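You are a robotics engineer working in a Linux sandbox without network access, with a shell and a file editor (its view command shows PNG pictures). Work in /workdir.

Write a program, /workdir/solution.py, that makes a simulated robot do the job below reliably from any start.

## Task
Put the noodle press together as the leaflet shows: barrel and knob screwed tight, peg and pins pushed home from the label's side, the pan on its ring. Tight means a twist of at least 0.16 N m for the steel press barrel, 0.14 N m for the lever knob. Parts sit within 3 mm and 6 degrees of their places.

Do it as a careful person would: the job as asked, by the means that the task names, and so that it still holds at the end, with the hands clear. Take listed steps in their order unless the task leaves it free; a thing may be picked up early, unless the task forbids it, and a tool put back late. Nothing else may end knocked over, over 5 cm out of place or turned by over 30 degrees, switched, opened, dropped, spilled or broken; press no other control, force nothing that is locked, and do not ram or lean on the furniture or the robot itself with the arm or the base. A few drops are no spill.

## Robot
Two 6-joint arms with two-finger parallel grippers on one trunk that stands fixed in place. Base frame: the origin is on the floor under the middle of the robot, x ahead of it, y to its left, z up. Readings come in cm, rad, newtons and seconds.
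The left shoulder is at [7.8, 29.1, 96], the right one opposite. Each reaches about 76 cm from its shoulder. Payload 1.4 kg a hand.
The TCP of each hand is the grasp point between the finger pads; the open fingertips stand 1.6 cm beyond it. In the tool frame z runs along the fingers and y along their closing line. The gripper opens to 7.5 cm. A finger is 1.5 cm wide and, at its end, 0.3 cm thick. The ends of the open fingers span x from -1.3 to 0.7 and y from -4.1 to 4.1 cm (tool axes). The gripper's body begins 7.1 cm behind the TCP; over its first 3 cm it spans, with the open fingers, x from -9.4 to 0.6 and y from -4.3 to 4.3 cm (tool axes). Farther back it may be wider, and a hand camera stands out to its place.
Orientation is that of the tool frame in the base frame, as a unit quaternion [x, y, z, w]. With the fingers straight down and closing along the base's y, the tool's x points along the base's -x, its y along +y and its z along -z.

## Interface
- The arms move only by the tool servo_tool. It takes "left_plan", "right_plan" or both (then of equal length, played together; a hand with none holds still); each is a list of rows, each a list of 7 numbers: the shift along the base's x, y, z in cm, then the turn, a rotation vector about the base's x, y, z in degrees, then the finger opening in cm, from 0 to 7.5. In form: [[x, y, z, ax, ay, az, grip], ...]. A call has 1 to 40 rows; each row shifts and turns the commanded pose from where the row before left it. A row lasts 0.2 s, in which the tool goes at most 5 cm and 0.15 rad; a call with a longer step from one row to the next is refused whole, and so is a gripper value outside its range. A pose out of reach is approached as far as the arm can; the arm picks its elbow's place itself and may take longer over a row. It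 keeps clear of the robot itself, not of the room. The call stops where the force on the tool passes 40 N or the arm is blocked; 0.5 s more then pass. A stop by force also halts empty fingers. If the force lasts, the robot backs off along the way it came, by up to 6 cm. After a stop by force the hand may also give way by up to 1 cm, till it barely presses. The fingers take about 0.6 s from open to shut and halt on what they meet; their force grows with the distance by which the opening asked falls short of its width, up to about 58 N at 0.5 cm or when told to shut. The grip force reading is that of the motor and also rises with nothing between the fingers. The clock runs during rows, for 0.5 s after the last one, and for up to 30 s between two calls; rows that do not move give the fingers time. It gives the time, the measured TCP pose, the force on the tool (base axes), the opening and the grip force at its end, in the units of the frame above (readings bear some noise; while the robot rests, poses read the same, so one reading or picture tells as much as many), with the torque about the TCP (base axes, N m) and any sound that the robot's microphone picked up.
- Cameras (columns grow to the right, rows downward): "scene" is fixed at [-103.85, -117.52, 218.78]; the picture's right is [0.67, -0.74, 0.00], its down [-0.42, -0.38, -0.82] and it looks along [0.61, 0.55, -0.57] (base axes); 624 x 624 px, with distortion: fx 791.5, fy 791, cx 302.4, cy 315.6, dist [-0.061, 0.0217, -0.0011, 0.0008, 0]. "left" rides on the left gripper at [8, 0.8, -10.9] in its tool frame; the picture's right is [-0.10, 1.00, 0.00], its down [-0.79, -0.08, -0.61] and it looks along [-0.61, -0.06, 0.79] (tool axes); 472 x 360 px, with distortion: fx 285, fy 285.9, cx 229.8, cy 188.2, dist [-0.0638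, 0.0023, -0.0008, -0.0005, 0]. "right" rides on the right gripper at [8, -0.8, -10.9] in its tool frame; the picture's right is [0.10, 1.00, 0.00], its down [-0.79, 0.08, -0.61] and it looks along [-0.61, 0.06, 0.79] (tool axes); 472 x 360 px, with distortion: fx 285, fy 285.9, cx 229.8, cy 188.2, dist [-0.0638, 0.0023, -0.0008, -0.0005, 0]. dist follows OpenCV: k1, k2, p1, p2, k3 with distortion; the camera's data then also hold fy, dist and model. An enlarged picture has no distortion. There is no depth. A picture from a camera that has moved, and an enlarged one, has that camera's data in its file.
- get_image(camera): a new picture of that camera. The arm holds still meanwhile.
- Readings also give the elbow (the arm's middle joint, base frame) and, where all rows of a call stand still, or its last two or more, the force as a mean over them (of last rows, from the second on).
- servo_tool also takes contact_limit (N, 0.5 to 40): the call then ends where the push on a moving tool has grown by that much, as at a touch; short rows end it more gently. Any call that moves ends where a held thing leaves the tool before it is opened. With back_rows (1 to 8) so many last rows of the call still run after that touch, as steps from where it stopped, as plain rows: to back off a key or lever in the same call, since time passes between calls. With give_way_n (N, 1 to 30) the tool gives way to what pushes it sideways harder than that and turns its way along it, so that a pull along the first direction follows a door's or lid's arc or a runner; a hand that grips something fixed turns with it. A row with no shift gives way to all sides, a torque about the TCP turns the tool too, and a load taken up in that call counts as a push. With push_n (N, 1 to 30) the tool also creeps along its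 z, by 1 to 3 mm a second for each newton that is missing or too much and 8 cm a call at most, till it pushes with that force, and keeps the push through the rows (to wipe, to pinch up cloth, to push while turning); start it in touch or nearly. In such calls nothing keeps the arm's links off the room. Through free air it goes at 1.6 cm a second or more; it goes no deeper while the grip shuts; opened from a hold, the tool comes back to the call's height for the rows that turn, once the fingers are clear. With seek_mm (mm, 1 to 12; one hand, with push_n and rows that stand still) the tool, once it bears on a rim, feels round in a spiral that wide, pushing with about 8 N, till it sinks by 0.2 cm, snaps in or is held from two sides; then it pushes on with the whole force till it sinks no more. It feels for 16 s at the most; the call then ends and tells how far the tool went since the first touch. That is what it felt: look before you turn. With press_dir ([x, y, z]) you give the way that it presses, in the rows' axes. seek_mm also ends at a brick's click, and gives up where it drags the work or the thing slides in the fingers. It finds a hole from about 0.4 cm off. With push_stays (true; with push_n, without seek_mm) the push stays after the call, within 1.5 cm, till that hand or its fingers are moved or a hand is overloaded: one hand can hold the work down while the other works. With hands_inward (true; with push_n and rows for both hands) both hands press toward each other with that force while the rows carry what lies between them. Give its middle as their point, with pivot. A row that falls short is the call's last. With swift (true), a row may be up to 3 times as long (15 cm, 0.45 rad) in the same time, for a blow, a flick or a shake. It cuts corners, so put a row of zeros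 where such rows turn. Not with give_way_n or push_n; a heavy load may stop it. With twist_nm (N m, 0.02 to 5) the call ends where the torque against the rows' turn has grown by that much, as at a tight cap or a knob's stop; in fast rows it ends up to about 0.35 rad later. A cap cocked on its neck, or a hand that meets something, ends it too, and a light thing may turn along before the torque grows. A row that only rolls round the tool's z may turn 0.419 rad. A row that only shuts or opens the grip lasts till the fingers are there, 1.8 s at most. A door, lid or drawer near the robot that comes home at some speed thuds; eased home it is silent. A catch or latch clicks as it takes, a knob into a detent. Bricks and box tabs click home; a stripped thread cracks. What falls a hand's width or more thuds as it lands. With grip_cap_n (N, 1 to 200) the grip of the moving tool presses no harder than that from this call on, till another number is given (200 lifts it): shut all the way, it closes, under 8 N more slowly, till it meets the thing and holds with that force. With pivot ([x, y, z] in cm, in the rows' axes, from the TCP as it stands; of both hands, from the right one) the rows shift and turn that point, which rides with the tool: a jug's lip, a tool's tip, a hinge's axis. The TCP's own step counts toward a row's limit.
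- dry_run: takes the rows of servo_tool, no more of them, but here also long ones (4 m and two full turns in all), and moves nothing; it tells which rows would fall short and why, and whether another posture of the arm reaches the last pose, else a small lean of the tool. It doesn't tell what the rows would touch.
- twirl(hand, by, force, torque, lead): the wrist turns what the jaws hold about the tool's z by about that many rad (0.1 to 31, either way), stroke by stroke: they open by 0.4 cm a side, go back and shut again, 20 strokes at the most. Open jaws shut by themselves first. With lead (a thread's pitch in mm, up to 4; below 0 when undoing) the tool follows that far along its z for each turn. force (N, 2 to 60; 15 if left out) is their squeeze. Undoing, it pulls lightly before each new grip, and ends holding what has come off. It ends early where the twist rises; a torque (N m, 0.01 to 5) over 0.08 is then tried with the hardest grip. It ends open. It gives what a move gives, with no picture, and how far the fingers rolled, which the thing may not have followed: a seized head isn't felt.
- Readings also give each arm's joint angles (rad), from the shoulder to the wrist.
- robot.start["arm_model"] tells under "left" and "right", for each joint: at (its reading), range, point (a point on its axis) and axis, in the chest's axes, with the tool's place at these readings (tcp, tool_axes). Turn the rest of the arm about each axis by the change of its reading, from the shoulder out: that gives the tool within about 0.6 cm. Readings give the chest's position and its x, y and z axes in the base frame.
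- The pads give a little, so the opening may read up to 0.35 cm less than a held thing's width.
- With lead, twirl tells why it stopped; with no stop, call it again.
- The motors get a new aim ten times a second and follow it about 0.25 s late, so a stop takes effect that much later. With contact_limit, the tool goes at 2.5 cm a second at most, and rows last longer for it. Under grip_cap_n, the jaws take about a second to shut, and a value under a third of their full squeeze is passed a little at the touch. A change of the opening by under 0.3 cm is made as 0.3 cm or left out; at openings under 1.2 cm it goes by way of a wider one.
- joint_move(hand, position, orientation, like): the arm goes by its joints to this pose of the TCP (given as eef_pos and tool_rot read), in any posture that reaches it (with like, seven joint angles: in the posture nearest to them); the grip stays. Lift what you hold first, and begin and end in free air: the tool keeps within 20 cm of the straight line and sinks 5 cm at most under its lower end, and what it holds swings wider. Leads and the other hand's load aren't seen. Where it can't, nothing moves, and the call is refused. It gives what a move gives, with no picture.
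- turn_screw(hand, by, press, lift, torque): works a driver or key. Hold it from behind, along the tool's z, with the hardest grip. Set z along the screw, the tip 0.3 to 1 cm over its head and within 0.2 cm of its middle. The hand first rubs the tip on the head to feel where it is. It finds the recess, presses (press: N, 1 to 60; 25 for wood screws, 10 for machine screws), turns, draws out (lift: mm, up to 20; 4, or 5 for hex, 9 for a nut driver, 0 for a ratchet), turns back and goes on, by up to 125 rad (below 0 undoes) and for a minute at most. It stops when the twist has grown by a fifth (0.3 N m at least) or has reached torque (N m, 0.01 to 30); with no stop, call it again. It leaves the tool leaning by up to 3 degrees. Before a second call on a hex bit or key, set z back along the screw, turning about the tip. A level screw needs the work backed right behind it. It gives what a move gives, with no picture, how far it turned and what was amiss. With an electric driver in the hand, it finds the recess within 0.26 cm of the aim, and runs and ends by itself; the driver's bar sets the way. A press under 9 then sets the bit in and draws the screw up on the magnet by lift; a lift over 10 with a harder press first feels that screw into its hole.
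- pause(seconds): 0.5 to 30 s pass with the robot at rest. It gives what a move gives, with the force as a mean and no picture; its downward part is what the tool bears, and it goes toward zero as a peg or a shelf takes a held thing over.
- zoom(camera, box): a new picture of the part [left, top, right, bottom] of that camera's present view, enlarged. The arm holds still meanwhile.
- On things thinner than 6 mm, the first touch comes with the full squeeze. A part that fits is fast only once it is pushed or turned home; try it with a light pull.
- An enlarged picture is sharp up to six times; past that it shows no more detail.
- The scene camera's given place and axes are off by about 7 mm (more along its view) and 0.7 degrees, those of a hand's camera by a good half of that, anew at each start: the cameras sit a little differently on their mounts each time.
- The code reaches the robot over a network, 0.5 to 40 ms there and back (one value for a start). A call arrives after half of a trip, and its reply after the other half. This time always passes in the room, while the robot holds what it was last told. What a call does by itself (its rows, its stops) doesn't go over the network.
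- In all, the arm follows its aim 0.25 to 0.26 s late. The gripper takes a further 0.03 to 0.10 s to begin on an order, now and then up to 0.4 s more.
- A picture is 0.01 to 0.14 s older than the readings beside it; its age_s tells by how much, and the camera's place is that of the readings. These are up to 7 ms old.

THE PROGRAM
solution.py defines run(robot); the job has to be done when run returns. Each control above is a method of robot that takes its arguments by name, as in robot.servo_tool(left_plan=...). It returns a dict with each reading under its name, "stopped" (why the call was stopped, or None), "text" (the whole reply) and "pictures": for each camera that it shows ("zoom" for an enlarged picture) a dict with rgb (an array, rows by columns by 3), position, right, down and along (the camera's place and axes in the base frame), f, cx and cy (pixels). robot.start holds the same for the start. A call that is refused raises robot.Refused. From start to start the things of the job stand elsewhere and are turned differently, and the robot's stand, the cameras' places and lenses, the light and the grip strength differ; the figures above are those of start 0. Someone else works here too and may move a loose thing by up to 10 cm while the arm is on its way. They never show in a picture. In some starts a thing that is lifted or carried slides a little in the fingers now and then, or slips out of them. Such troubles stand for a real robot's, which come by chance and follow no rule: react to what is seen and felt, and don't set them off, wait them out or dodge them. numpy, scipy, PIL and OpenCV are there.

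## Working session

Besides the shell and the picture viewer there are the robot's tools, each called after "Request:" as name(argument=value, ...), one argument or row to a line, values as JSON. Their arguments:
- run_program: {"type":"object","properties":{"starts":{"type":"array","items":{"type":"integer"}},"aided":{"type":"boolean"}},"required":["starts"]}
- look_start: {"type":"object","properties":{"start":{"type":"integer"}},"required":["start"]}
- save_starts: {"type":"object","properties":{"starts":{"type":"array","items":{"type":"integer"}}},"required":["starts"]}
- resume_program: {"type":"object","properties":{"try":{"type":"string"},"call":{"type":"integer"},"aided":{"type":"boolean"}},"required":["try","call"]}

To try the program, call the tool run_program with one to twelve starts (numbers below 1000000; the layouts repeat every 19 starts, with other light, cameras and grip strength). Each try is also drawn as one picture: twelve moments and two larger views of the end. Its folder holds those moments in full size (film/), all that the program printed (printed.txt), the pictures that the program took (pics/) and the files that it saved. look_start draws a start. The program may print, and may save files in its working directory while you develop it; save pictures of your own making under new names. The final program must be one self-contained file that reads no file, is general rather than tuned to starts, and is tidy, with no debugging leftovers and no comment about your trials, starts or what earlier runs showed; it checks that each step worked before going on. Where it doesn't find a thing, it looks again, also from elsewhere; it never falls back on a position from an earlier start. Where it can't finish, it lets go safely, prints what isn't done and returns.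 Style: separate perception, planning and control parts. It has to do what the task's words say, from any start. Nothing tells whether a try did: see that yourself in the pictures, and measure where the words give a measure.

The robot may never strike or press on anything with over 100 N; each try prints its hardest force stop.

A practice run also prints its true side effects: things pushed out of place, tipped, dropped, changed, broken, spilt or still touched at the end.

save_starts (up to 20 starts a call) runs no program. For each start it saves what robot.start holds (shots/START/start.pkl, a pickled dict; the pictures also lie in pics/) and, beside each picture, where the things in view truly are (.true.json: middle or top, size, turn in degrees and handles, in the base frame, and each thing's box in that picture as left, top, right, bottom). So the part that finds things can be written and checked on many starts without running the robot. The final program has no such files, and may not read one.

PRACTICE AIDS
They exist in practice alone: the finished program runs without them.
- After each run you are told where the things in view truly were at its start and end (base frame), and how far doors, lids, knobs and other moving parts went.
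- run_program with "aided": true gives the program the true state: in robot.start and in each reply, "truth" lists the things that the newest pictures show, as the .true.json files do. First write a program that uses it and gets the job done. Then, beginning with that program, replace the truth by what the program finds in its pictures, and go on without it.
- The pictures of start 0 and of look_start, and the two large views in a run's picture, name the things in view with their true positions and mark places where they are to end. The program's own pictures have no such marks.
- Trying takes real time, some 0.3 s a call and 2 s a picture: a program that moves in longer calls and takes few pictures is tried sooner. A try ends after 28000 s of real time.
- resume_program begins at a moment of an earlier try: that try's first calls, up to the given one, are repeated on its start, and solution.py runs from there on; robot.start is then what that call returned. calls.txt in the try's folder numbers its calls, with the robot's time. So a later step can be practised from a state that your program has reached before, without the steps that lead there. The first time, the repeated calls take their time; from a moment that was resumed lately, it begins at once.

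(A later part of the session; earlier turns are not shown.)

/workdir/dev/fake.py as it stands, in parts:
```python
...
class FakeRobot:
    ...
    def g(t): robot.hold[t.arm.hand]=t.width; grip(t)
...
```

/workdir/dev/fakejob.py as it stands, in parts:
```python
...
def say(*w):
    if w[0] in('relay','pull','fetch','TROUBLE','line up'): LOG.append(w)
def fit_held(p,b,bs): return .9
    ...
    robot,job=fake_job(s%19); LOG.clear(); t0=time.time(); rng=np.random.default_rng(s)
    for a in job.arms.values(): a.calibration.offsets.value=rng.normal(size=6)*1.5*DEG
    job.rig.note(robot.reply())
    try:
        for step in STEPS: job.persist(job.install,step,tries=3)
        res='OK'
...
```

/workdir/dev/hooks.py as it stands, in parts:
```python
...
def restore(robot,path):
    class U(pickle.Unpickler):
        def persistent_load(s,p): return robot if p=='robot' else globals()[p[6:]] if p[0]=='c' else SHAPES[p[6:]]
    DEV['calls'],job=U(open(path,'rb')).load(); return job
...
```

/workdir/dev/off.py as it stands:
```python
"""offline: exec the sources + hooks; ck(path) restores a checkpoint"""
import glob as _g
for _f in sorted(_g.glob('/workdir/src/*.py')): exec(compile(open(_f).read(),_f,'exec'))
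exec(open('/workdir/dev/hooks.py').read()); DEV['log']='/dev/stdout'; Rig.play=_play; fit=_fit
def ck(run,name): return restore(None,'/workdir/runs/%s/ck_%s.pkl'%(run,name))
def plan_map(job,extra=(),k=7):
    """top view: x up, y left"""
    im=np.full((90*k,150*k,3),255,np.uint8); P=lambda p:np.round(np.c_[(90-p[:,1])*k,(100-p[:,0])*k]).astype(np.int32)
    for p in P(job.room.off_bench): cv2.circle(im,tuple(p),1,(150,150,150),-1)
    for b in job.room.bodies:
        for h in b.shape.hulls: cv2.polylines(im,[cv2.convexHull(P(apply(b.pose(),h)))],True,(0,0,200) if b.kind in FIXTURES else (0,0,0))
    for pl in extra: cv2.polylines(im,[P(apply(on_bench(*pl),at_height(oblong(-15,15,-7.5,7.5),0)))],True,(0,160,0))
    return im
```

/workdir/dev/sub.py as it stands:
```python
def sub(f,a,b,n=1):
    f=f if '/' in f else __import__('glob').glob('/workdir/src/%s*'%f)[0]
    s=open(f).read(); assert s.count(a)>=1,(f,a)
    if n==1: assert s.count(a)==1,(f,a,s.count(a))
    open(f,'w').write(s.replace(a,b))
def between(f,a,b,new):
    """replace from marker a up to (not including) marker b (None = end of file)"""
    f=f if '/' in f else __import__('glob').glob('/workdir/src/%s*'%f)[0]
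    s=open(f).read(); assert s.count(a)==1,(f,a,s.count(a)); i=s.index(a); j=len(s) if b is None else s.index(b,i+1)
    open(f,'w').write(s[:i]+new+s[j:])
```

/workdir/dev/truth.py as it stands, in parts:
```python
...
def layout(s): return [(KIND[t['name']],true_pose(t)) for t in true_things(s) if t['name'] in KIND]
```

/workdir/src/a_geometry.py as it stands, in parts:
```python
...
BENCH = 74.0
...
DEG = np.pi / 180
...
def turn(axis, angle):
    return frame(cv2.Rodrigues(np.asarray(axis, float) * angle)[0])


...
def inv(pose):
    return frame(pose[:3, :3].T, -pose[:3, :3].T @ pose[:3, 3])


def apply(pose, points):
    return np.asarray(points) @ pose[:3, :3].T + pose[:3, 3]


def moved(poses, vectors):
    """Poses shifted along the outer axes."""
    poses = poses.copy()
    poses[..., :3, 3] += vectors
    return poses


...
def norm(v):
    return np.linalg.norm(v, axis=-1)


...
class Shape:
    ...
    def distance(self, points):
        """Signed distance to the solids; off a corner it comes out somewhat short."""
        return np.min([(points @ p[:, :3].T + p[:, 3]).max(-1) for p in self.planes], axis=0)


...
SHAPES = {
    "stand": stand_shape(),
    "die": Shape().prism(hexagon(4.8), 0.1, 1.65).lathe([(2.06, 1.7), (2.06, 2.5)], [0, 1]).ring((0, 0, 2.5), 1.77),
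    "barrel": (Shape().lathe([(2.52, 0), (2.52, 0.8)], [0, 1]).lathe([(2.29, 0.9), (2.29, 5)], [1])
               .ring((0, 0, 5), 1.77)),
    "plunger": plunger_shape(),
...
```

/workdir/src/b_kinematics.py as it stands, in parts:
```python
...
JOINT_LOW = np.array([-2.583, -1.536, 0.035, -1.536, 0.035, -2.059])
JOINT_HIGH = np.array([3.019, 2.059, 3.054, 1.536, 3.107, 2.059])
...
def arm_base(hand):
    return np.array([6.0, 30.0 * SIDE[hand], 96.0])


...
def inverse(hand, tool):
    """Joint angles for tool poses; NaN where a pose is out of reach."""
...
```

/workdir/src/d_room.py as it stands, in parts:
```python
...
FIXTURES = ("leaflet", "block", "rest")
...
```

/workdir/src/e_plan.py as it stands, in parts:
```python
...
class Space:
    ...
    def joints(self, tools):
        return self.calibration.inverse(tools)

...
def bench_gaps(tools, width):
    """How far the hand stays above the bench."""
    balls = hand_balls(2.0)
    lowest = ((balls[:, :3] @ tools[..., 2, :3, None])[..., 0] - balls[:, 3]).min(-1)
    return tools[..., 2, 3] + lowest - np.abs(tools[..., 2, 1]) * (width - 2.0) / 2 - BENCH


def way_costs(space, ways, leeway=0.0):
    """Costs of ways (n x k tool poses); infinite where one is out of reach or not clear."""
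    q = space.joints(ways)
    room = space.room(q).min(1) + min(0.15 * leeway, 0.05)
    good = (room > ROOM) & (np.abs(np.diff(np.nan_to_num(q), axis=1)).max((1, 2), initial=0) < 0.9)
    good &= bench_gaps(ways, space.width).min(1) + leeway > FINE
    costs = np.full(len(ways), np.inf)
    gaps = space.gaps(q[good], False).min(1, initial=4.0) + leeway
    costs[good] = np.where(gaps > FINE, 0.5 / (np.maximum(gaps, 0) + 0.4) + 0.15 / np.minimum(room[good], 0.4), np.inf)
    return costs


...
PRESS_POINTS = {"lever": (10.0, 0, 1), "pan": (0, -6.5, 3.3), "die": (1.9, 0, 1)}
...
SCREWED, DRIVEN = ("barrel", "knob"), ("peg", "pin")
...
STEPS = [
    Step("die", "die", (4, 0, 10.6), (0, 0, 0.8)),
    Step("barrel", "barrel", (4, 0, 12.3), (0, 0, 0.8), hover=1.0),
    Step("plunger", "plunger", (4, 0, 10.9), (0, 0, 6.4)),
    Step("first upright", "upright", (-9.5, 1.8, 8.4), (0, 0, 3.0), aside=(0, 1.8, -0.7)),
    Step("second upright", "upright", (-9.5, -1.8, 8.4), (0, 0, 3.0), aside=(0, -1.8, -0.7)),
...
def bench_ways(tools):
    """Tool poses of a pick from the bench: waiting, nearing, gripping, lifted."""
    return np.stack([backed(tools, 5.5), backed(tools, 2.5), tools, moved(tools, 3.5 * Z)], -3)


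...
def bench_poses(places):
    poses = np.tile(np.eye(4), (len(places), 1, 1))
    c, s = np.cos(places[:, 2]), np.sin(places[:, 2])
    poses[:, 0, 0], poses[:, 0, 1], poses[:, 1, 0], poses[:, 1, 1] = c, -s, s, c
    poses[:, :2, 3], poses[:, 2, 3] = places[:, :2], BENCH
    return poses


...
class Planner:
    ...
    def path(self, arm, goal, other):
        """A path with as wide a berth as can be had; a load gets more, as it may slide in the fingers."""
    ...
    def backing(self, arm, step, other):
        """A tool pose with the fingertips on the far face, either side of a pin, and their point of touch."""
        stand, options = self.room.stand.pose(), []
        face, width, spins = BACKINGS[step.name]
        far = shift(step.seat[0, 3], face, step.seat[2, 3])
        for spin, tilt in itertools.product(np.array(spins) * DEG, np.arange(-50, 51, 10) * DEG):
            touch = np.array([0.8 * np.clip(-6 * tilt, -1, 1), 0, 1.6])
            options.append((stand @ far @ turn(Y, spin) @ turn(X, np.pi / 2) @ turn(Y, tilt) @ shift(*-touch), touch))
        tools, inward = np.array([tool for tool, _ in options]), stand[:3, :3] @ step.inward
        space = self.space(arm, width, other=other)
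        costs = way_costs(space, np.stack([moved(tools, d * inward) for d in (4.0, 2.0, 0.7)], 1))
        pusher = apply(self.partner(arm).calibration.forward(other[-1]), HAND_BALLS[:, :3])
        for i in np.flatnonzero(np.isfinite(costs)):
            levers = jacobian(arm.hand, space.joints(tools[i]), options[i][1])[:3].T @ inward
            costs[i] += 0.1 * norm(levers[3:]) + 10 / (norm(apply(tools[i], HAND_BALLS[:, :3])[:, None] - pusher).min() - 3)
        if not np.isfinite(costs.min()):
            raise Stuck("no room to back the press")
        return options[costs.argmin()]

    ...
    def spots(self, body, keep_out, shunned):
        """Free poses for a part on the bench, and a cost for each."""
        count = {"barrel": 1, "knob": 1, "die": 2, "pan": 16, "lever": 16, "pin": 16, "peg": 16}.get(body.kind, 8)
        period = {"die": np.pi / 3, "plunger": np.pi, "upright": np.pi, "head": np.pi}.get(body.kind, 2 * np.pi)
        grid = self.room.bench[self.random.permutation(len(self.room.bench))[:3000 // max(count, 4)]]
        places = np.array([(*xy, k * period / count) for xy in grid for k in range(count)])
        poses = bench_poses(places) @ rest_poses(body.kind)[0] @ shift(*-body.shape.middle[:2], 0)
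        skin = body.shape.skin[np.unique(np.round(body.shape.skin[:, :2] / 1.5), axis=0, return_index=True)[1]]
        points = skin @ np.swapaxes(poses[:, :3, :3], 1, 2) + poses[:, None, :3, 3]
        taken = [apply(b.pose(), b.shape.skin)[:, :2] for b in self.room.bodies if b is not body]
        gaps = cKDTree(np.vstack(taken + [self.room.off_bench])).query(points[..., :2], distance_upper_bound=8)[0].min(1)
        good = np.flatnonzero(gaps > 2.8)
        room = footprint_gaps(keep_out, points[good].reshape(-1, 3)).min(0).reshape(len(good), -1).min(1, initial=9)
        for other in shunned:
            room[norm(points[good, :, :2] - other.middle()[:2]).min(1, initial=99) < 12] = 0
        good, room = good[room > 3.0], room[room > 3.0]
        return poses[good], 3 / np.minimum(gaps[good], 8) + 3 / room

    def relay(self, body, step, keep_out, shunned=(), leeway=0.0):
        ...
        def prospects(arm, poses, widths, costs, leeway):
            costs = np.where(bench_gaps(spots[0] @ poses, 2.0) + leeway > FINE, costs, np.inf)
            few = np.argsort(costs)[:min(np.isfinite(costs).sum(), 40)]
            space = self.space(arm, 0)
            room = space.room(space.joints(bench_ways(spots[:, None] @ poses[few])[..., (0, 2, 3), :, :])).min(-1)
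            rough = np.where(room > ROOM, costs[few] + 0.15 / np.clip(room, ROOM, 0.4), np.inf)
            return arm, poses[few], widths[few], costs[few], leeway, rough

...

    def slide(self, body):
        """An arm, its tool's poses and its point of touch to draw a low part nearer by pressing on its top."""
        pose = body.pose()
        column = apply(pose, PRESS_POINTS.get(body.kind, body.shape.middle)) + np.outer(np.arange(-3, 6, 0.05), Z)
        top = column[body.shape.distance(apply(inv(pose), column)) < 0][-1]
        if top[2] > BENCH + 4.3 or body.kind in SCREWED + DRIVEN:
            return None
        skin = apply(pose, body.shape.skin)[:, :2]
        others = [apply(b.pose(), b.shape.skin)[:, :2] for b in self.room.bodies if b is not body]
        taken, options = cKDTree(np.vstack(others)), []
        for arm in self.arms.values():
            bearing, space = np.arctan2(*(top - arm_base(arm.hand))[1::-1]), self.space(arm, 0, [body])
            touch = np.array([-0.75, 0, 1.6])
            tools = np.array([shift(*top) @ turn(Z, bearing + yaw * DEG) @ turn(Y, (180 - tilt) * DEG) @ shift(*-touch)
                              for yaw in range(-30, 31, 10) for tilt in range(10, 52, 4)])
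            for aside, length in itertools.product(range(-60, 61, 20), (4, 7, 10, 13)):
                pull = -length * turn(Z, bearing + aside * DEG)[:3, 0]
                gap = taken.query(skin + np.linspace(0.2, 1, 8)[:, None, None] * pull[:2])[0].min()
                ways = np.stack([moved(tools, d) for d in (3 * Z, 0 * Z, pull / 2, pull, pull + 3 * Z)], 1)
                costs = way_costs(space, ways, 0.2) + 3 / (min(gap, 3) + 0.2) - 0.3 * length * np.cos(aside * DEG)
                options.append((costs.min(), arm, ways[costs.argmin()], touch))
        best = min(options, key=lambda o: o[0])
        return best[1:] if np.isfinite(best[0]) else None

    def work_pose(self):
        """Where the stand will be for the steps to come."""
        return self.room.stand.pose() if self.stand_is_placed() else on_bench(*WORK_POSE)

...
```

View /tmp/v.png

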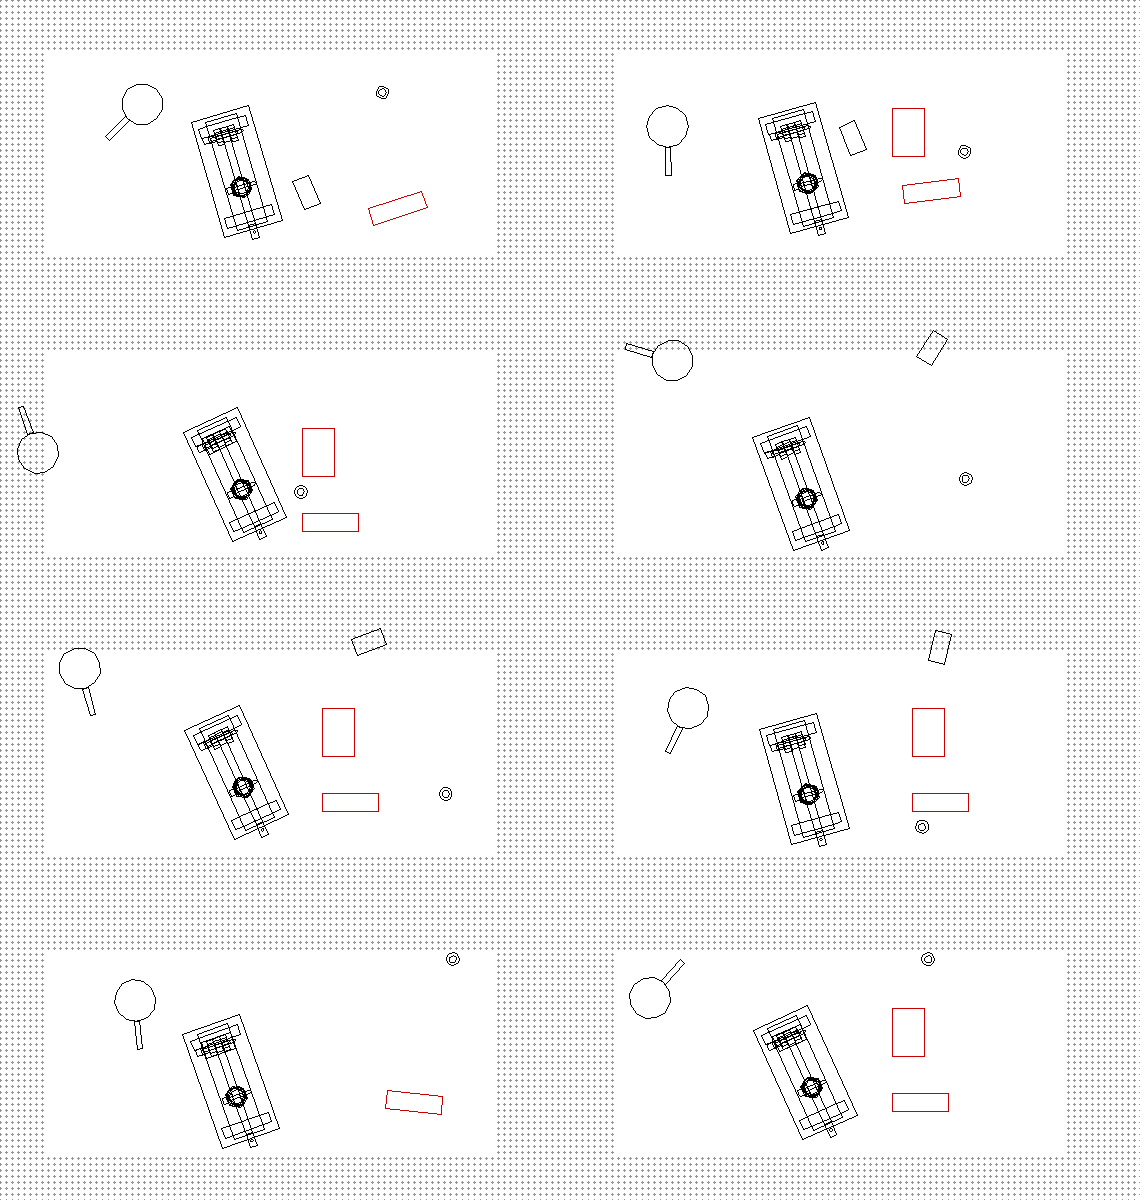

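```bash
cd /workdir && cat > /tmp/p8.py <<'E'
import sys,time
exec(open('/workdir/dev/off.py').read()); exec(open('/workdir/dev/fake.py').read())
import glob
O=[];F=[]
for f in sorted(glob.glob('/workdir/runs/02[23]*/ck_cal.pkl'))+sorted(glob.glob('/workdir/runs/017*/ck_cal.pkl')):
    try: job=restore(None,f)
    except Exception as e: print(f,e); continue
    for a in job.arms.values(): O.append(a.calibration.offsets.value/DEG); F.append(a.calibration.footing.value)
O=np.array(O); print(len(O),'mean',O.mean(0),'sd',O.std(0),'min',O.min(0),'max',O.max(0)); print(np.mean(F,0),np.std(F,0))
# reach of a fingertip at z=75.8 for right arm
rng=np.random.default_rng(0)
R=Rotation.random(200000,random_state=1).as_matrix(); R=R[(R[:,2,2]<-0.2)&(R[:,0,2]>0.3)]
T=np.tile(np.eye(4),(len(R),1,1)); T[:,:3,:3]=R
tip=np.array([0,0,1.6])
for z in (75.8,74.6):
  T[:,:3,3]=np.array([0,-29.1,z])-R@tip
  for clear in (0.1,-0.3):
    ok=bench_gaps(T,0.0)>clear
    for lim in (0.57,0.5,0.35):
        best=None
        for r in np.arange(60,76,.25):
            U=T[ok].copy(); U[:,0,3]+=7.8+r
            q=inverse('right',U); g=(q[:,2]>lim)&(np.minimum(q-JOINT_LOW,JOINT_HIGH-q).min(1)>.05)
            if g.any(): best=(r,U[g][0,:3,:3].T.round(2).tolist(),q[g][0])
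        print(z,clear,lim,best)
for s in range(19):
    print(s,' '.join('%s %.0f'%(k[:4],min(norm(apply(p,SHAPES[k].middle)[:2]-(7.8,y)) for y in (29.1,-29.1))) for k,p in layout(s) if k not in FIXTURES and min(norm(apply(p,SHAPES[k].middle)[:2]-(7.8,y)) for y in (29.1,-29.1))>60))
E
python3 /tmp/p8.py; sed -n 1,68p src/b_kinematics.py
```

```text
40 mean [-0.04  0.17 -0.58  0.21 -0.35  0.38] sd [0.41 0.25 0.45 2.15 1.24 1.74] min [-0.78 -0.55 -1.55 -2.31 -2.79 -3.13] max [1.03 0.55 0.8  5.04 1.69 3.88]
[-0.03  0.03 -0.15 -0.   -0.01  0.  ] [0.31 0.18 0.28 0.   0.   0.  ]
75.8 0.1 0.57 (np.float64(74.5), [[0.23, 0.97, -0.02], [0.31, -0.06, 0.95], [0.92, -0.23, -0.32]], array([ 0.01,  1.64,  0.57, -0.31,  1.81,  1.64]))
75.8 0.1 0.5 (np.float64(74.75), [[0.17, -0.93, -0.33], [-0.33, 0.27, -0.91], [0.93, 0.26, -0.26]], array([ 0.  ,  1.68,  0.5 , -0.33,  1.31, -1.29]))
75.8 0.1 0.35 (np.float64(75.0), [[0.16, -0.98, -0.1], [-0.34, 0.04, -0.94], [0.93, 0.18, -0.33]], array([ 0.03,  1.73,  0.36, -0.18,  1.42, -1.52]))
75.8 -0.3 0.57 (np.float64(74.5), [[0.2, -0.97, -0.16], [-0.3, 0.1, -0.95], [0.93, 0.24, -0.27]], array([ 0.01,  1.65,  0.58, -0.39,  1.34, -1.47]))
75.8 -0.3 0.5 (np.float64(74.75), [[0.2, -0.97, -0.16], [-0.3, 0.1, -0.95], [0.93, 0.24, -0.27]], array([ 0.01,  1.68,  0.52, -0.36,  1.34, -1.47]))
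75.8 -0.3 0.35 (np.float64(75.0), [[0.16, -0.98, -0.1], [-0.34, 0.04, -0.94], [0.93, 0.18, -0.33]], array([ 0.03,  1.73,  0.36, -0.18,  1.42, -1.52]))
74.6 0.1 0.57 (np.float64(73.5), [[0.1, 0.98, -0.17], [0.44, 0.11, 0.89], [0.89, -0.16, -0.42]], array([-0.01,  1.6 ,  0.59, -0.17,  1.73,  1.46]))
74.6 0.1 0.5 (np.float64(74.0), [[0.19, 0.96, -0.19], [0.43, 0.1, 0.9], [0.88, -0.26, -0.39]], array([ 0.02,  1.65,  0.5 , -0.15,  1.85,  1.48]))
74.6 0.1 0.35 (np.float64(74.25), [[0.06, -0.97, -0.23], [-0.41, 0.19, -0.89], [0.91, 0.15, -0.39]], array([ 0.04,  1.71,  0.37, -0.11,  1.46, -1.36]))
74.6 -0.3 0.57 (np.float64(74.0), [[0.17, 0.98, -0.06], [0.37, -0.01, 0.93], [0.91, -0.18, -0.37]], array([-0.  ,  1.64,  0.57, -0.26,  1.75,  1.58]))
74.6 -0.3 0.5 (np.float64(74.25), [[0.17, 0.98, -0.06], [0.37, -0.01, 0.93], [0.91, -0.18, -0.37]], array([-0.  ,  1.67,  0.51, -0.23,  1.75,  1.58]))
74.6 -0.3 0.35 (np.float64(74.5), [[0.17, -0.99, 0.01], [-0.38, -0.08, -0.92], [0.91, 0.15, -0.39]], array([ 0.04,  1.73,  0.37, -0.13,  1.46, -1.63]))
0 
1 upri 60 head 66 pan 61
2 
3 plun 61 upri 67
4 knob 63
5 plun 65 head 69
6 head 70 pan 66
7 head 69 pan 70
8 head 66 pan 70
9 upri 63 upri 61 pan 63 barr 65
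10 
11 
12 upri 63 upri 60
13 
14 pan 62 knob 61
15 
16 pan 64 knob 66
17 head 61
18 head 68


# ======================================================================================
# Kinematics
# ======================================================================================

HANDS = ("left", "right")
SIDE = {"left": 1.0, "right": -1.0}
JOINT_LOW = np.array([-2.583, -1.536, 0.035, -1.536, 0.035, -2.059])
JOINT_HIGH = np.array([3.019, 2.059, 3.054, 1.536, 3.107, 2.059])
SHOULDER, UPPER_ARM, FOREARM, ELBOW_OFFSET, WRIST_LINK = 2.0, 26.4, 24.5, 6.0, 7.4
TOOL_AHEAD, TOOL_ASIDE = 16.63, 4.4


def arm_base(hand):
    return np.array([6.0, 30.0 * SIDE[hand], 96.0])


def linkage(hand, q):
    """Tool poses and the points of the arm (shoulder, elbow, wrist hinge, wrist) for joint angles."""
    q, side = np.asarray(q, float), SIDE[hand]
    swing = -side * q[..., 0]
    out = np.stack([np.cos(swing), np.sin(swing), 0 * swing], -1)
    across = np.stack([-np.sin(swing), np.cos(swing), 0 * swing], -1)
    pitch = np.cumsum(q[..., 1:4], -1)[..., None]
    ahead = out[..., None, :] * np.sin(pitch) + Z * np.cos(pitch)
    below = out[..., None, :] * np.cos(pitch) - Z * np.sin(pitch)
    shoulder = arm_base(hand) + SHOULDER * out
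    elbow = shoulder + UPPER_ARM * ahead[..., 0, :]
    hinge = elbow + FOREARM * ahead[..., 1, :] - ELBOW_OFFSET * below[..., 1, :]
    wrist = hinge + WRIST_LINK * ahead[..., 2, :]
    sway, roll = q[..., 4:5], -side * q[..., 5:6]
    z = ahead[..., 2, :] * np.sin(sway) - side * across * np.cos(sway)
    x0 = below[..., 2, :]
    y0 = across * np.sin(sway) + side * ahead[..., 2, :] * np.cos(sway)
    x, y = x0 * np.cos(roll) + y0 * np.sin(roll), y0 * np.cos(roll) - x0 * np.sin(roll)
    tool = np.zeros(q.shape[:-1] + (4, 4))
    tool[..., :3, :] = np.stack([x, y, z, wrist + TOOL_AHEAD * z + TOOL_ASIDE * x], -1)
    tool[..., 3, 3] = 1
    return tool, dict(shoulder=shoulder, elbow=elbow, hinge=hinge, wrist=wrist,
                      across=across, sway_axis=x0, elbow_back=-below[..., 1, :])


def forward(hand, q):
    return linkage(hand, q)[0]


def inverse(hand, tool):
    """Joint angles for tool poses; NaN where a pose is out of reach."""
    side = SIDE[hand]
    x, z, p = tool[..., :3, 0], tool[..., :3, 2], tool[..., :3, 3]
    wrist = p - TOOL_AHEAD * z - TOOL_ASIDE * x - arm_base(hand)
    swing = np.arctan2(wrist[..., 1], wrist[..., 0])
    c, s = np.cos(swing), np.sin(swing)
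    pitch = (np.arctan2(z[..., 0] * c + z[..., 1] * s, z[..., 2]) + 0.5) % (2 * np.pi) - 0.5
    sway = np.arccos(np.clip(side * (z[..., 0] * s - z[..., 1] * c), -1, 1))
    out = np.hypot(wrist[..., 0], wrist[..., 1]) - SHOULDER - WRIST_LINK * np.sin(pitch)
    up = wrist[..., 2] - WRIST_LINK * np.cos(pitch)
    lower = np.hypot(FOREARM, ELBOW_OFFSET)
    k = (out ** 2 + up ** 2 - UPPER_ARM ** 2 - lower ** 2) / (2 * UPPER_ARM * lower)
    bend = np.arccos(np.where(np.abs(k) < 1, k, np.nan))
    lift = np.arctan2(out, up) - np.arctan2(lower * np.sin(bend), UPPER_ARM + lower * np.cos(bend))
    elbow = bend + np.arctan2(ELBOW_OFFSET, FOREARM)
    x0 = np.stack([np.cos(pitch) * c, np.cos(pitch) * s, -np.sin(pitch)], -1)
    roll = -side * np.arctan2((np.cross(x0, x) * z).sum(-1), (x0 * x).sum(-1))
    return np.stack([-side * swing, lift, elbow, pitch - lift - elbow, sway, roll], -1)
```

```bash
cd /workdir && cat dev/sub.py && python3 - <<'E'
import sys; sys.path.insert(0,'/workdir/dev')
from sub import *
sub('e_','''    """Costs of ways (n x k tool poses); infinite where one is out of reach or not clear."""
    q = space.joints(ways)
    room = space.room(q).min(1) + min(0.15 * leeway, 0.05)
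''','''    """Costs of ways (n x k tool poses); infinite where one is out of reach or not clear.

    The first and the last pose need not be met closely, so they may lie nearer to the joints' ends."""
    q = space.joints(ways)
    room = (space.room(q) + np.r_[0.06, np.zeros(q.shape[1] - 2), 0.06]).min(1) + min(0.15 * leeway, 0.04)
''')
sub('e_','for d in (4.0, 2.0, 0.7)], 1))','for d in (4.0, 0.7, 2.0)], 1))')
between('e_','''        count = {"barrel": 1''','''        poses = bench_poses(places) @ rest_poses''','''        places = np.c_[self.random.choice(self.room.bench, 3500), self.random.uniform(-np.pi, np.pi, 3500)]
''')
between('e_','''    def slide(self, body):''','''    def work_pose(self):''','''    def slide(self, body):
        """An arm, its tool's poses and its point of touch to draw a low part nearer by pressing on its top."""
        pose = body.pose()
        column = apply(pose, PRESS_POINTS.get(body.kind, body.shape.middle)) + np.outer(np.arange(-3, 6, 0.05), Z)
        top = column[body.shape.distance(apply(inv(pose), column)) < 0][-1]
        if top[2] > BENCH + 4.3 or body.kind in SCREWED + DRIVEN:
            return None
        skin = apply(pose, body.shape.skin)[:, :2]
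        others = [apply(b.pose(), b.shape.skin)[:, :2] for b in self.room.bodies if b is not body]
        taken, options = cKDTree(np.vstack(others)), []
        for arm in self.arms.values():
            bearing, space = np.arctan2(*(top - arm_base(arm.hand))[1::-1]), self.space(arm, 0, [body])
            tools = np.array([turn(Z, bearing + yaw * DEG) @ turn(Y, (180 - tilt) * DEG) @ turn(Z, roll * DEG)
                              for yaw in (-15, 0, 15) for tilt in range(10, 71, 5) for roll in range(-90, 91, 45)])
            touches = np.clip(-3 * tools[:, 2, :3], -1, 1) * (0.75, 0.3, 0) + 1.6 * Z
            tools[:, :3, 3] = top - (tools[:, :3, :3] @ touches[..., None])[..., 0]
            for aside, length in itertools.product(range(-60, 61, 20), (4, 7, 10, 13)):
                pull = -length * turn(Z, bearing + aside * DEG)[:3, 0]
                gap = taken.query(skin + np.linspace(0.2, 1, 8)[:, None, None] * pull[:2])[0].min()
                ways = np.stack([moved(tools, d) for d in (3 * Z, 0 * Z, pull / 2, pull, pull + 3 * Z)], 1)
                costs = way_costs(space, ways) + 2 * tools[:, 2, 2] + 3 / (min(gap, 3) + 0.2) - 0.3 * length * np.cos(aside * DEG)
                options.append((costs.min(), arm, ways[costs.argmin()], touches[costs.argmin()]))
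        best = min(options, key=lambda o: o[0])
        return best[1:] if np.isfinite(best[0]) else None

''')
sub('e_','''            room = space.room(space.joints(bench_ways(spots[:, None] @ poses[few])[..., (0, 2, 3), :, :])).min(-1)
''','''            room = space.room(space.joints(bench_ways(spots[:, None] @ poses[few])[..., (0, 2, 3), :, :]))
            room = (room + (0.06, 0, 0.06)).min(-1)
''')
s=open('dev/fakejob.py').read()
s=s.replace("rng.normal(size=6)*1.5*DEG","rng.normal(size=6).clip(-2,2)*np.array([.6,.6,.7,2.1,1.5,1.8])*DEG")
open('dev/fakejob.py','w').write(s)
E
grep -n "def between" -A6 dev/sub.py; grep -n "def spots" -A18 src/e_plan.py | head -24
export OMP_NUM_THREADS=1 OPENBLAS_NUM_THREADS=1; (python3 dev/fakejob.py 0 2 4 6 8 10 12 14 16 18 > /tmp/a.txt 2>&1 &  python3 dev/fakejob.py 1 3 5 7 9 11 13 15 17 > /tmp/b.txt 2>&1; wait); cat /tmp/a.txt /tmp/b.txt | cut -c1-300
```

```text
def sub(f,a,b,n=1):
    f=f if '/' in f else __import__('glob').glob('/workdir/src/%s*'%f)[0]
    s=open(f).read(); assert s.count(a)>=1,(f,a)
    if n==1: assert s.count(a)==1,(f,a,s.count(a))
    open(f,'w').write(s.replace(a,b))
def between(f,a,b,new):
    """replace from marker a up to (not including) marker b (None = end of file)"""
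    f=f if '/' in f else __import__('glob').glob('/workdir/src/%s*'%f)[0]
    s=open(f).read(); assert s.count(a)==1,(f,a,s.count(a)); i=s.index(a); j=len(s) if b is None else s.index(b,i+1)
    open(f,'w').write(s[:i]+new+s[j:])
6:def between(f,a,b,new):
7-    """replace from marker a up to (not including) marker b (None = end of file)"""
8-    f=f if '/' in f else __import__('glob').glob('/workdir/src/%s*'%f)[0]
9-    s=open(f).read(); assert s.count(a)==1,(f,a,s.count(a)); i=s.index(a); j=len(s) if b is None else s.index(b,i+1)
10-    open(f,'w').write(s[:i]+new+s[j:])
483:    def spots(self, body, keep_out, shunned):
484-        """Free poses for a part on the bench, and a cost for each."""
485-        places = np.c_[self.random.choice(self.room.bench, 3500), self.random.uniform(-np.pi, np.pi, 3500)]
486-        poses = bench_poses(places) @ rest_poses(body.kind)[0] @ shift(*-body.shape.middle[:2], 0)
487-        skin = body.shape.skin[np.unique(np.round(body.shape.skin[:, :2] / 1.5), axis=0, return_index=True)[1]]
488-        points = skin @ np.swapaxes(poses[:, :3, :3], 1, 2) + poses[:, None, :3, 3]
489-        taken = [apply(b.pose(), b.shape.skin)[:, :2] for b in self.room.bodies if b is not body]
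490-        gaps = cKDTree(np.vstack(taken + [self.room.off_bench])).query(points[..., :2], distance_upper_bound=8)[0].min(1)
491-        good = np.flatnonzero(gaps > 2.8)
492-        room = footprint_gaps(keep_out, points[good].reshape(-1, 3)).min(0).reshape(len(good), -1).min(1, initial=9)
493-        for other in shunned:
494-            room[norm(points[good, :, :2] - other.middle()[:2]).min(1, initial=99) < 12] = 0
495-        good, room = good[room > 3.0], room[room > 3.0]
496-        return poses[good], 3 / np.minimum(gaps[good], 8) + 3 / room
497-
498-    def relay(self, body, step, keep_out, shunned=(), leeway=0.0):
499-        """The best way to put a part down elsewhere, so that it can go into the press from there."""
500-        spots, spot_costs = self.spots(body, keep_out, shunned)
501-        if not len(spots):
0 OK 19s calls 368 sim 733 plun upri leve peg | | | | upri | | | pin | pin | head | knob | pan | 
2 OK 69s calls 848 sim 1455 die leve? pan | | | | upri | | leve | pin! | pin | PULL-head PULL-head head | knob | | 
4 OK 35s calls 495 sim 949 die | barr | | upri | upri | peg! | | | pin | head | knob | | 
6 OK 45s calls 555 sim 1023 die leve pin | | | | | peg | | | pin | PULL-head PULL-head PULL-head PULL-head head | knob | | 
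8 OK 23s calls 330 sim 740 leve | | | | upri | | | pin | pin | head | knob | pan! | 
10 OK 19s calls 327 sim 704 leve barr | | | | upri | | | | pin | head! | knob | | 
12 OK 75s calls 911 sim 1481 plun leve? peg pan | | | | | | leve | pin | pin | PULL-head PULL-head head | | | 
14 OK 25s calls 389 sim 818 upri upri leve? peg head? head | | plun | | | | leve | | pin | | knob | pan | 
16 OK 33s calls 466 sim 905 leve pin | | | | | peg | | | pin | head | knob | pan | 
18 OK 47s calls 556 sim 1017 leve | | | | | peg | | pin | pin | PULL-head PULL-head head | | | 
1 OK 40s calls 506 sim 948 leve | | | | upri | peg | | | | PULL-head PULL-head PULL-head PULL-head head | knob | pan | 
3 OK 20s calls 353 sim 746 die upri leve? | | | | | peg | leve | pin | pin | head | knob | pan | 
5 OK 66s calls 772 sim 1291 leve | | | | | | | pin | pin | head | knob | | 
7 OK 42s calls 528 sim 976 leve | | | | upri | | | | | PULL-head PULL-head | knob | pan | 
9 OK 35s calls 553 sim 1027 knob upri | barr | | | | peg | leve | pin | | head | | | 
11 OK 36s calls 570 sim 1026 die leve | barr | | | upri | peg | | pin | pin! | head | knob | pan | 
13 OK 16s calls 290 sim 647 leve!? peg | | plun | | | | | | pin | head | | pan | 
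15 OK 14s calls 292 sim 656 die | | | | | | leve | | pin | head | knob | pan | 
17 OK 46s calls 556 sim 1049 die leve | | | | upri | peg | | pin | pin | PULL-head PULL-head head | knob | pan | 
```

```bash
cd /workdir && cat > /tmp/p9.py <<'E'
import sys
s=open('/workdir/dev/fakejob.py').read().replace("    if w[0] in(","    if w[0] in('route','relay','drag lag','TROUBLE'): print(robot.calls,*w)\n    if w[0] in(").replace("for step in STEPS:","for step in STEPS[:1]:")
exec(s)
E
python3 /tmp/p9.py 12 | cut -c1-150 | head -50
```

```text
0 route [50.5  18.   -1.57] 16 ['plunger', 'lever', 'peg', 'pan']
0 relay plunger left [46.   61.5  -0.36] 2.9792577568220455 0.0
13 route [50.5  18.   -1.57] 17 ['lever', 'peg', 'pan']
13 relay lever right [ 50.5  -25.5   -2.34] 41.72280626904818 0.0
25 route [50.5  18.   -1.57] 17 ['peg', 'pan']
25 relay peg left [29.34 63.95 -1.86] 4.22938548359381 0.0
38 route [50.5  18.   -1.57] 18 ['pan']
38 relay pan left [54.96 52.87 -1.01] 4.659078733618848 0.0
49 route [50.5  18.   -1.57] 17 []
54 drag lag [ 0.06 -0.05  0.02 -0.02  0.    0.07] 3.55 0.9 [0. 0. 0. 0. 0. 0.]
55 drag lag [-0.2   0.13 -0.03 -0.01  0.01  0.07] 3.55 0.9 [0. 0. 0. 0. 0. 0.]
56 drag lag [ 0.28  0.17 -0.03  0.01 -0.01 -0.07] 3.55 0.9 [0. 0. 0. 0. 0. 0.]
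59 route [47.74 20.72 -2.05] 11 []
65 drag lag [ 1.02  0.75  0.21  0.   -0.05  0.08] 1.8 0.9 [0. 0. 0. 0. 0. 0.]
66 drag lag [ 1.37  0.66  0.29  0.   -0.06  0.08] 1.8 0.9 [0. 0. 0. 0. 0. 0.]
69 route [39.43 24.13 -2.87] 5 []
74 drag lag [-2.21  0.22 -0.31  0.02  0.09 -0.06] 1.8 0.9 [0. 0. 0. 0. 0. 0.]
77 route [45.99 23.04 -2.73] 6 []
82 drag lag [ 2.52 -0.91  0.61 -0.04 -0.11  0.03] 1.8 0.9 [0. 0. 0. 0. 0. 0.]
85 route [37.62 25.79 -2.82] 6 []
90 drag lag [-2.44  1.09 -0.4   0.03  0.1  -0.03] 1.8 0.9 [0. 0. 0. 0. 0. 0.]
93 route [46.3  22.14 -2.76] 6 []
98 drag lag [ 2.61 -0.71  0.63 -0.03 -0.11  0.03] 1.8 0.9 [0. 0. 0. 0. 0. 0.]
101 route [37.45 25.53 -2.82] 6 []
106 drag lag [-2.47  0.89 -0.39  0.03  0.1  -0.04] 1.8 0.9 [0. 0. 0. 0. 0. 0.]
109 route [46.39 22.35 -2.75] 5 []
114 drag lag [ 2.71 -0.49  0.66 -0.02 -0.11  0.03] 1.8 0.9 [0. 0. 0. 0. 0. 0.]
117 route [37.31 25.12 -2.81] 6 []
122 drag lag [-2.6   0.5  -0.41  0.01  0.11 -0.04] 1.8 0.9 [0. 0. 0. 0. 0. 0.]
125 route [46.6  22.98 -2.75] 6 []
130 drag lag [ 2.71 -0.4   0.66 -0.02 -0.11  0.03] 1.8 0.9 [0. 0. 0. 0. 0. 0.]
133 route [37.28 25.05 -2.82] 6 []
138 drag lag [-2.64  0.49 -0.43  0.01  0.11 -0.02] 1.8 0.9 [0. 0. 0. 0. 0. 0.]
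141 route [46.64 23.14 -2.77] 6 []
146 drag lag [ 2.75 -0.31  0.67 -0.02 -0.11  0.03] 1.8 0.9 [0. 0. 0. 0. 0. 0.]
149 route [37.25 24.84 -2.82] 6 []
154 drag lag [-2.65  0.07 -0.41  0.01  0.11 -0.04] 1.8 0.9 [0. 0. 0. 0. 0. 0.]
157 route [46.69 23.49 -2.75] 5 []
162 drag lag [ 2.73  0.24  0.67 -0.01 -0.11  0.04] 1.8 0.9 [0. 0. 0. 0. 0. 0.]
165 route [37.25 24.3  -2.83] 6 []
170 drag lag [-2.66  0.16 -0.42  0.01  0.11 -0.03] 1.8 0.9 [0. 0. 0. 0. 0. 0.]
173 route [46.7  23.4  -2.76] 6 []
178 drag lag [ 2.75  0.01  0.68 -0.   -0.11  0.02] 1.8 0.9 [0. 0. 0. 0. 0. 0.]
12 OK 21s calls 195 sim 299 plun leve? peg pan | 
```

```bash
cd /workdir && echo "Arm.yield_to=lambda s,*a,**k:np.zeros(6)" >> dev/fake.py; grep -E "drive|miss|inserted" runs/025_start3/log.txt | cut -c1-150 | awk '/miss/{n=0} {n++; if(n<9||/inserted/)print}' | head -50; grep -n '"pin"\|"peg"' src/a_geometry.py; grep -n "def rest_poses" -A32 src/c2_finder.py; grep -n "def fit_held" -A28 src/c2_finder.py
```

```text
[425] miss [ 0.34 -0.02  0.09] [ 0.53 -0.56  0.05]
[428] miss [ 0.   -0.12  0.  ] [0.3  0.21 0.08]
[436] drive 0.0 0.0 at [-0.21 -8.29 -0.  ] [-0.35  0.34  0.13] F [-5.16 -2.8  -2.39] back [-0.29  0.18  0.55] F [4.91 1.72 4.29]
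[437] drive 0.0 0.0 at [-0.27 -8.09 -0.06] [-0.31  0.43  0.22] F [-4.06 -3.28 -2.4 ] back [-0.29  0.18  0.55] F [5.55 2.36 3.89]
[438] drive 2.0 0.0 at [-0.25 -7.93 -0.02] [-0.25  0.58  0.54] F [-3.43 -5.49 -2.2 ] back [-0.08 -0.2   0.56] F [3.52 3.25 3.1 ]
[439] drive 4.0 -0.2 at [-0.25 -7.81  0.03] [0.08 0.3  0.59] F [ 5.53 -5.23  0.87] back [-0.02 -0.29  0.58] F [2.41 4.99 2.31]
[440] drive 4.0 -0.75 at [-0.3  -7.71 -0.07] [-0.97  0.39  0.7 ] F [-3.27 -8.5  -1.31] back [-0.04 -0.27  0.57] F [5.8  5.33 3.9 ]
[441] drive 6.0 -1.22 at [-0.36 -7.47 -0.14] [-0.4   0.27  0.82] F [ 0.09 -8.26  2.38] back [ 0.01 -0.34  0.6 ] F [-0.09  4.77  1.31]
[442] drive 6.0 -1.97 at [-0.36 -7.17 -0.15] [-0.32  0.34  1.02] F [ -3.85 -10.2   -4.22] back [-0.02 -0.31  0.6 ] F [1.75 4.58 1.41]
[460] inserted peg short by -0.89
[490] miss [-0.12 -0.13  0.06] [-0.09  0.03  0.28]
[498] miss [-0.11 -0.18  0.12] [-0.24 -0.01  0.16]
[505] miss [0.02 0.07 0.07] [ 0.47 -0.26 -0.03]
[508] inserted lever's end short by 0.07
[514] miss [ 0.1  -0.02  0.16] [-0.17  0.16 -0.4 ]
[518] inserted lever short by -0.1
[567] miss [ 0.11 -0.08 -0.03] [ 0.29  0.18 -0.46]
[575] drive 0.0 0.0 at [ 0.03 -5.36 -0.  ] [-0.14 -0.18  0.08] F [-5.84 -2.87  0.51] back [-0.13  0.21  0.09] F [-1.27 -0.94  0.4 ]
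[576] drive 0.0 0.0 at [ 0.08 -4.99 -0.12] [-0.13 -0.18  0.19] F [-5.08 -2.81  1.51] back [-0.13  0.21  0.09] F [-1.67  0.36  1.8 ]
[577] drive 0.0 0.0 at [ 0.03 -4.91 -0.1 ] [-0.15 -0.47  0.49] F [-2.71 -2.99 -0.1 ] back [-0.13  0.21  0.09] F [-2.31 -0.27  1.3 ]
[578] drive 2.0 0.0 at [ 0.07 -4.86 -0.12] [-0.01 -0.63  0.72] F [-5.52 -6.89  0.6 ] back [ 0.15 -0.27  0.08] F [1.6 2.2 1.9]
[579] drive 4.0 -0.5 at [ 0.08 -4.6  -0.04] [ 0.22 -0.71  0.57] F [ 6.14 -4.    0.68] back [ 0.19 -0.32  0.09] F [6.52 5.49 1.39]
[580] drive 4.0 -1.16 at [ 0.07 -4.1  -0.08] [-0.19 -0.3   0.51] F [-3.84 -6.93  0.2 ] back [ 0.19 -0.3   0.08] F [10.38  5.65  2.89]
[581] drive 4.0 -1.77 at [ 0.02 -3.58 -0.11] [ 0.11 -0.27  0.46] F [ 1.7  -5.55  1.89] back [ 0.18 -0.27  0.07] F [10.44  5.21  2.49]
[597] inserted pivot pin short by -0.95
283:    "peg": pin_shape(10.2, 1.8),
285:    "pin": pin_shape(7.4, 1.8),
29:def rest_poses(kind):
30-    """The poses in which a thing lies on a top at z = 0."""
31-    poses = []
32-    for down in np.array(DOWNS.get(kind, [-Z]), float):
33-        axis = np.cross(down, -Z)
34-        pose = turn(axis / norm(axis) if norm(axis) else X, np.arccos(-down[2] / norm(down)))
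35-        lowest = apply(pose, np.vstack(SHAPES[kind].hulls))[:, 2].min()
36-        poses.append(shift(0, 0, -lowest * (down[2] > -1 or down[1] != 0)) @ pose)
37-    return poses
38-
39-
40-def on_top(shift_spread, turn_spread, lean=0.1):
41-    """Spread of a thing that lies on the bench, about a level pivot."""
42-    return spread6((shift_spread, shift_spread, 0.02 + lean / 10), (lean, lean, turn_spread))
43-
44-
45-def stand_on_bench(body, pose, spread):
46-    pivot = shift(*apply(pose, body.shape.middle)[:2], BENCH)
47-    body.put(pivot, spread, inv(pivot) @ pose)
48-
49-
50-def colour_agreement(picture, body, others):
51-    """The shares of a body's visible silhouette that have its paint and the bench's, and its pixels."""
52-    mask = picture.silhouette(body.shape, picture.view_of(body))
53-    if mask.any():
54-        eye = picture.pose()[:3, 3]
55-        mask &= picture.open_view([b for b in others if b is not body and
56-                                   norm(b.middle() - eye) - b.shape.radius < norm(body.middle() - eye)], 0)
57-    paints, count = picture.paints(), mask.sum()
58-    own = sum(paints[p][mask].sum() for p in set(PAINTS.get(body.kind, ["yellow"])))
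59-    bare = np.maximum(paints["green"][mask] - 2.0 * paints["steel"][mask], 0).sum()
60-    return own / 255 / max(count, 1), bare / 255 / max(count, 1), count
61-
178:def fit_held(pictures, body, bodies):
179-    """Fit a part in the fingers, which may have slid down or drooped; gives the fit's quality."""
180-    body.loosen(HELD_SPREAD)
181-    tool, held = body.carrier.tool(), body.pivot @ body.rest
182-    down = -tool[2, :3] * (1, 0, 1)
183-    droop = np.sign(np.cross(apply(held, body.shape.middle), down)[1])
184-    tries = []
185-    for slide, angle in [(0, 0)] + [(d, 0) for d in (0.8, 1.6, 2.4, 3.2)] + list(itertools.product((0, 0.8), (10, 20, 32))):
186-        body.put(np.eye(4), HELD_SPREAD, turn(Y, droop * angle * DEG) @ moved(held, slide * down), body.carrier)
187-        quality, count = fit(pictures, [body], bodies)[body]
188-        tries.append((quality * count / (count + 15) + 0.04 * (not tries), quality, body.local()))
189-    _, quality, best = max(tries, key=lambda t: t[0])
190-    body.put(np.eye(4), HELD_SPREAD, best, body.carrier)
191-    return quality
192-
193-
194-def rough_stands(pictures):
195-    """Poses of the stand by its colour alone, which needs no calibration, and each one end for end."""
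196-    return [pose @ end for _, pose in Finder(pictures, []).candidates("stand", np.eye(4), 2) for end in turns(Z, 2)]
197-
198-
199-def adjust(pictures, bodies, inflate=2.0):
200-    """Fit bodies, arms and cameras to the pictures; gives the matches, picture by picture."""
201-    adjustment = Adjustment([b.error for b in bodies] + [u for p in pictures for u in p.unknowns])
202-    matches = []
203-    for picture in pictures:
204-        match = adjustment.match(picture, bodies[0], bodies, 1.5 if matches else 1.0)
205-        if match.quality > 0.45:
206-            matches.append(match)
```

```bash
cd /workdir/runs/026_start3 && ls pics | tail -8; python3 -c "
import cv2,numpy as np
ims=[cv2.imread('fit_%s_pan.jpg'%n) for n in ('0957','0979')]
cv2.imwrite('/tmp/v.png',np.vstack([cv2.resize(i,None,fx=1.6,fy=1.6,interpolation=cv2.INTER_CUBIC) for i in ims]))"; grep -n '"pan"' -A4 /workdir/src/a_geometry.py; grep -n "def stand_shape" -A22 /workdir/src/a_geometry.py
```

```text
889_right.json
889_right.png
989_left.json
989_left.png
990_right.json
990_right.png
992_left.json
992_left.png
288:    "pan": Shape().lathe([(4.3, 0), (4.9, 1.2), (5.2, 4)], [0, 2]).box(-0.7, 0.7, -12.2, -5.2, 2.6, 4),
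289-    "rest": Shape().box(-7, 7, -2.2, 2.2, 0, 2),
290-    "block": Shape().box(-4, 4, -6, 6, 0, 2.6),
291-    "leaflet": (Shape().prism([(-9.65, 0), (9.65, 0), (3.75, 26.5)], -21, 21, axis=0, edges=False)
292-                .loop([(-21, -9.65, 0), (21, -9.65, 0), (21, 3.75, 26.5), (-21, 3.75, 26.5)])),
210:def stand_shape():
211-    s = Shape().box(-15, 15, -7.5, 7.5, 0, 1.4).box(-14, 14, -4, 4, 7.15, 11.4)
212-    s.box(-11.5, -7.95, -0.9, 0.9, 11.4, 18.4).box(-11.5, -10.86, -0.9, 0.9, 18.4, 19.85)
213-    s.loop(at_height(hexagon(5.15, 4), 11.4))
214-    s.loop([(-5.45, -4, 7.7), (1.6, -4, 7.7), (1.6, -4, 10.55), (-5.45, -4, 10.55)])
215-    for side in (1, -1):
216-        s.prism([(-6.15, 1.4), (6.15, 1.4), (4.05, 7.15), (-4.05, 7.15)], side * 10.38, side * 12.9, axis=0)
217-        s.loop(at_height(oblong(-11.53, -7.47, side * 0.97, side * 2.63), 11.4))
218-        s.ring((-9.5, side * 4, 9.9), 0.43, axis=1)
219-    return s
220-
221-
222-def upright_shape():
223-    s = Shape().box(-2, 2, -0.8, 0.8, 0.15, 15).box(-1.2, 1.2, -0.8, 0.8, 15, 16.85)
224-    for y, z in itertools.product((-0.8, 0.8), (1.5, 11.3)):
225-        s.ring((0, y, z), 0.43, axis=1)
226-    return s
227-
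228-
229-def plunger_shape():
230-    s = Shape().lathe([(1.75, 0.1), (1.75, 7.5)], [0, 1])
231-    for side in (1, -1):
232-        s.box(-1.3, 1.3, side * 0.95, side * 1.75, 6.9, 10.1).ring((0, side * 1.75, 8.8), 0.43, axis=1)
```

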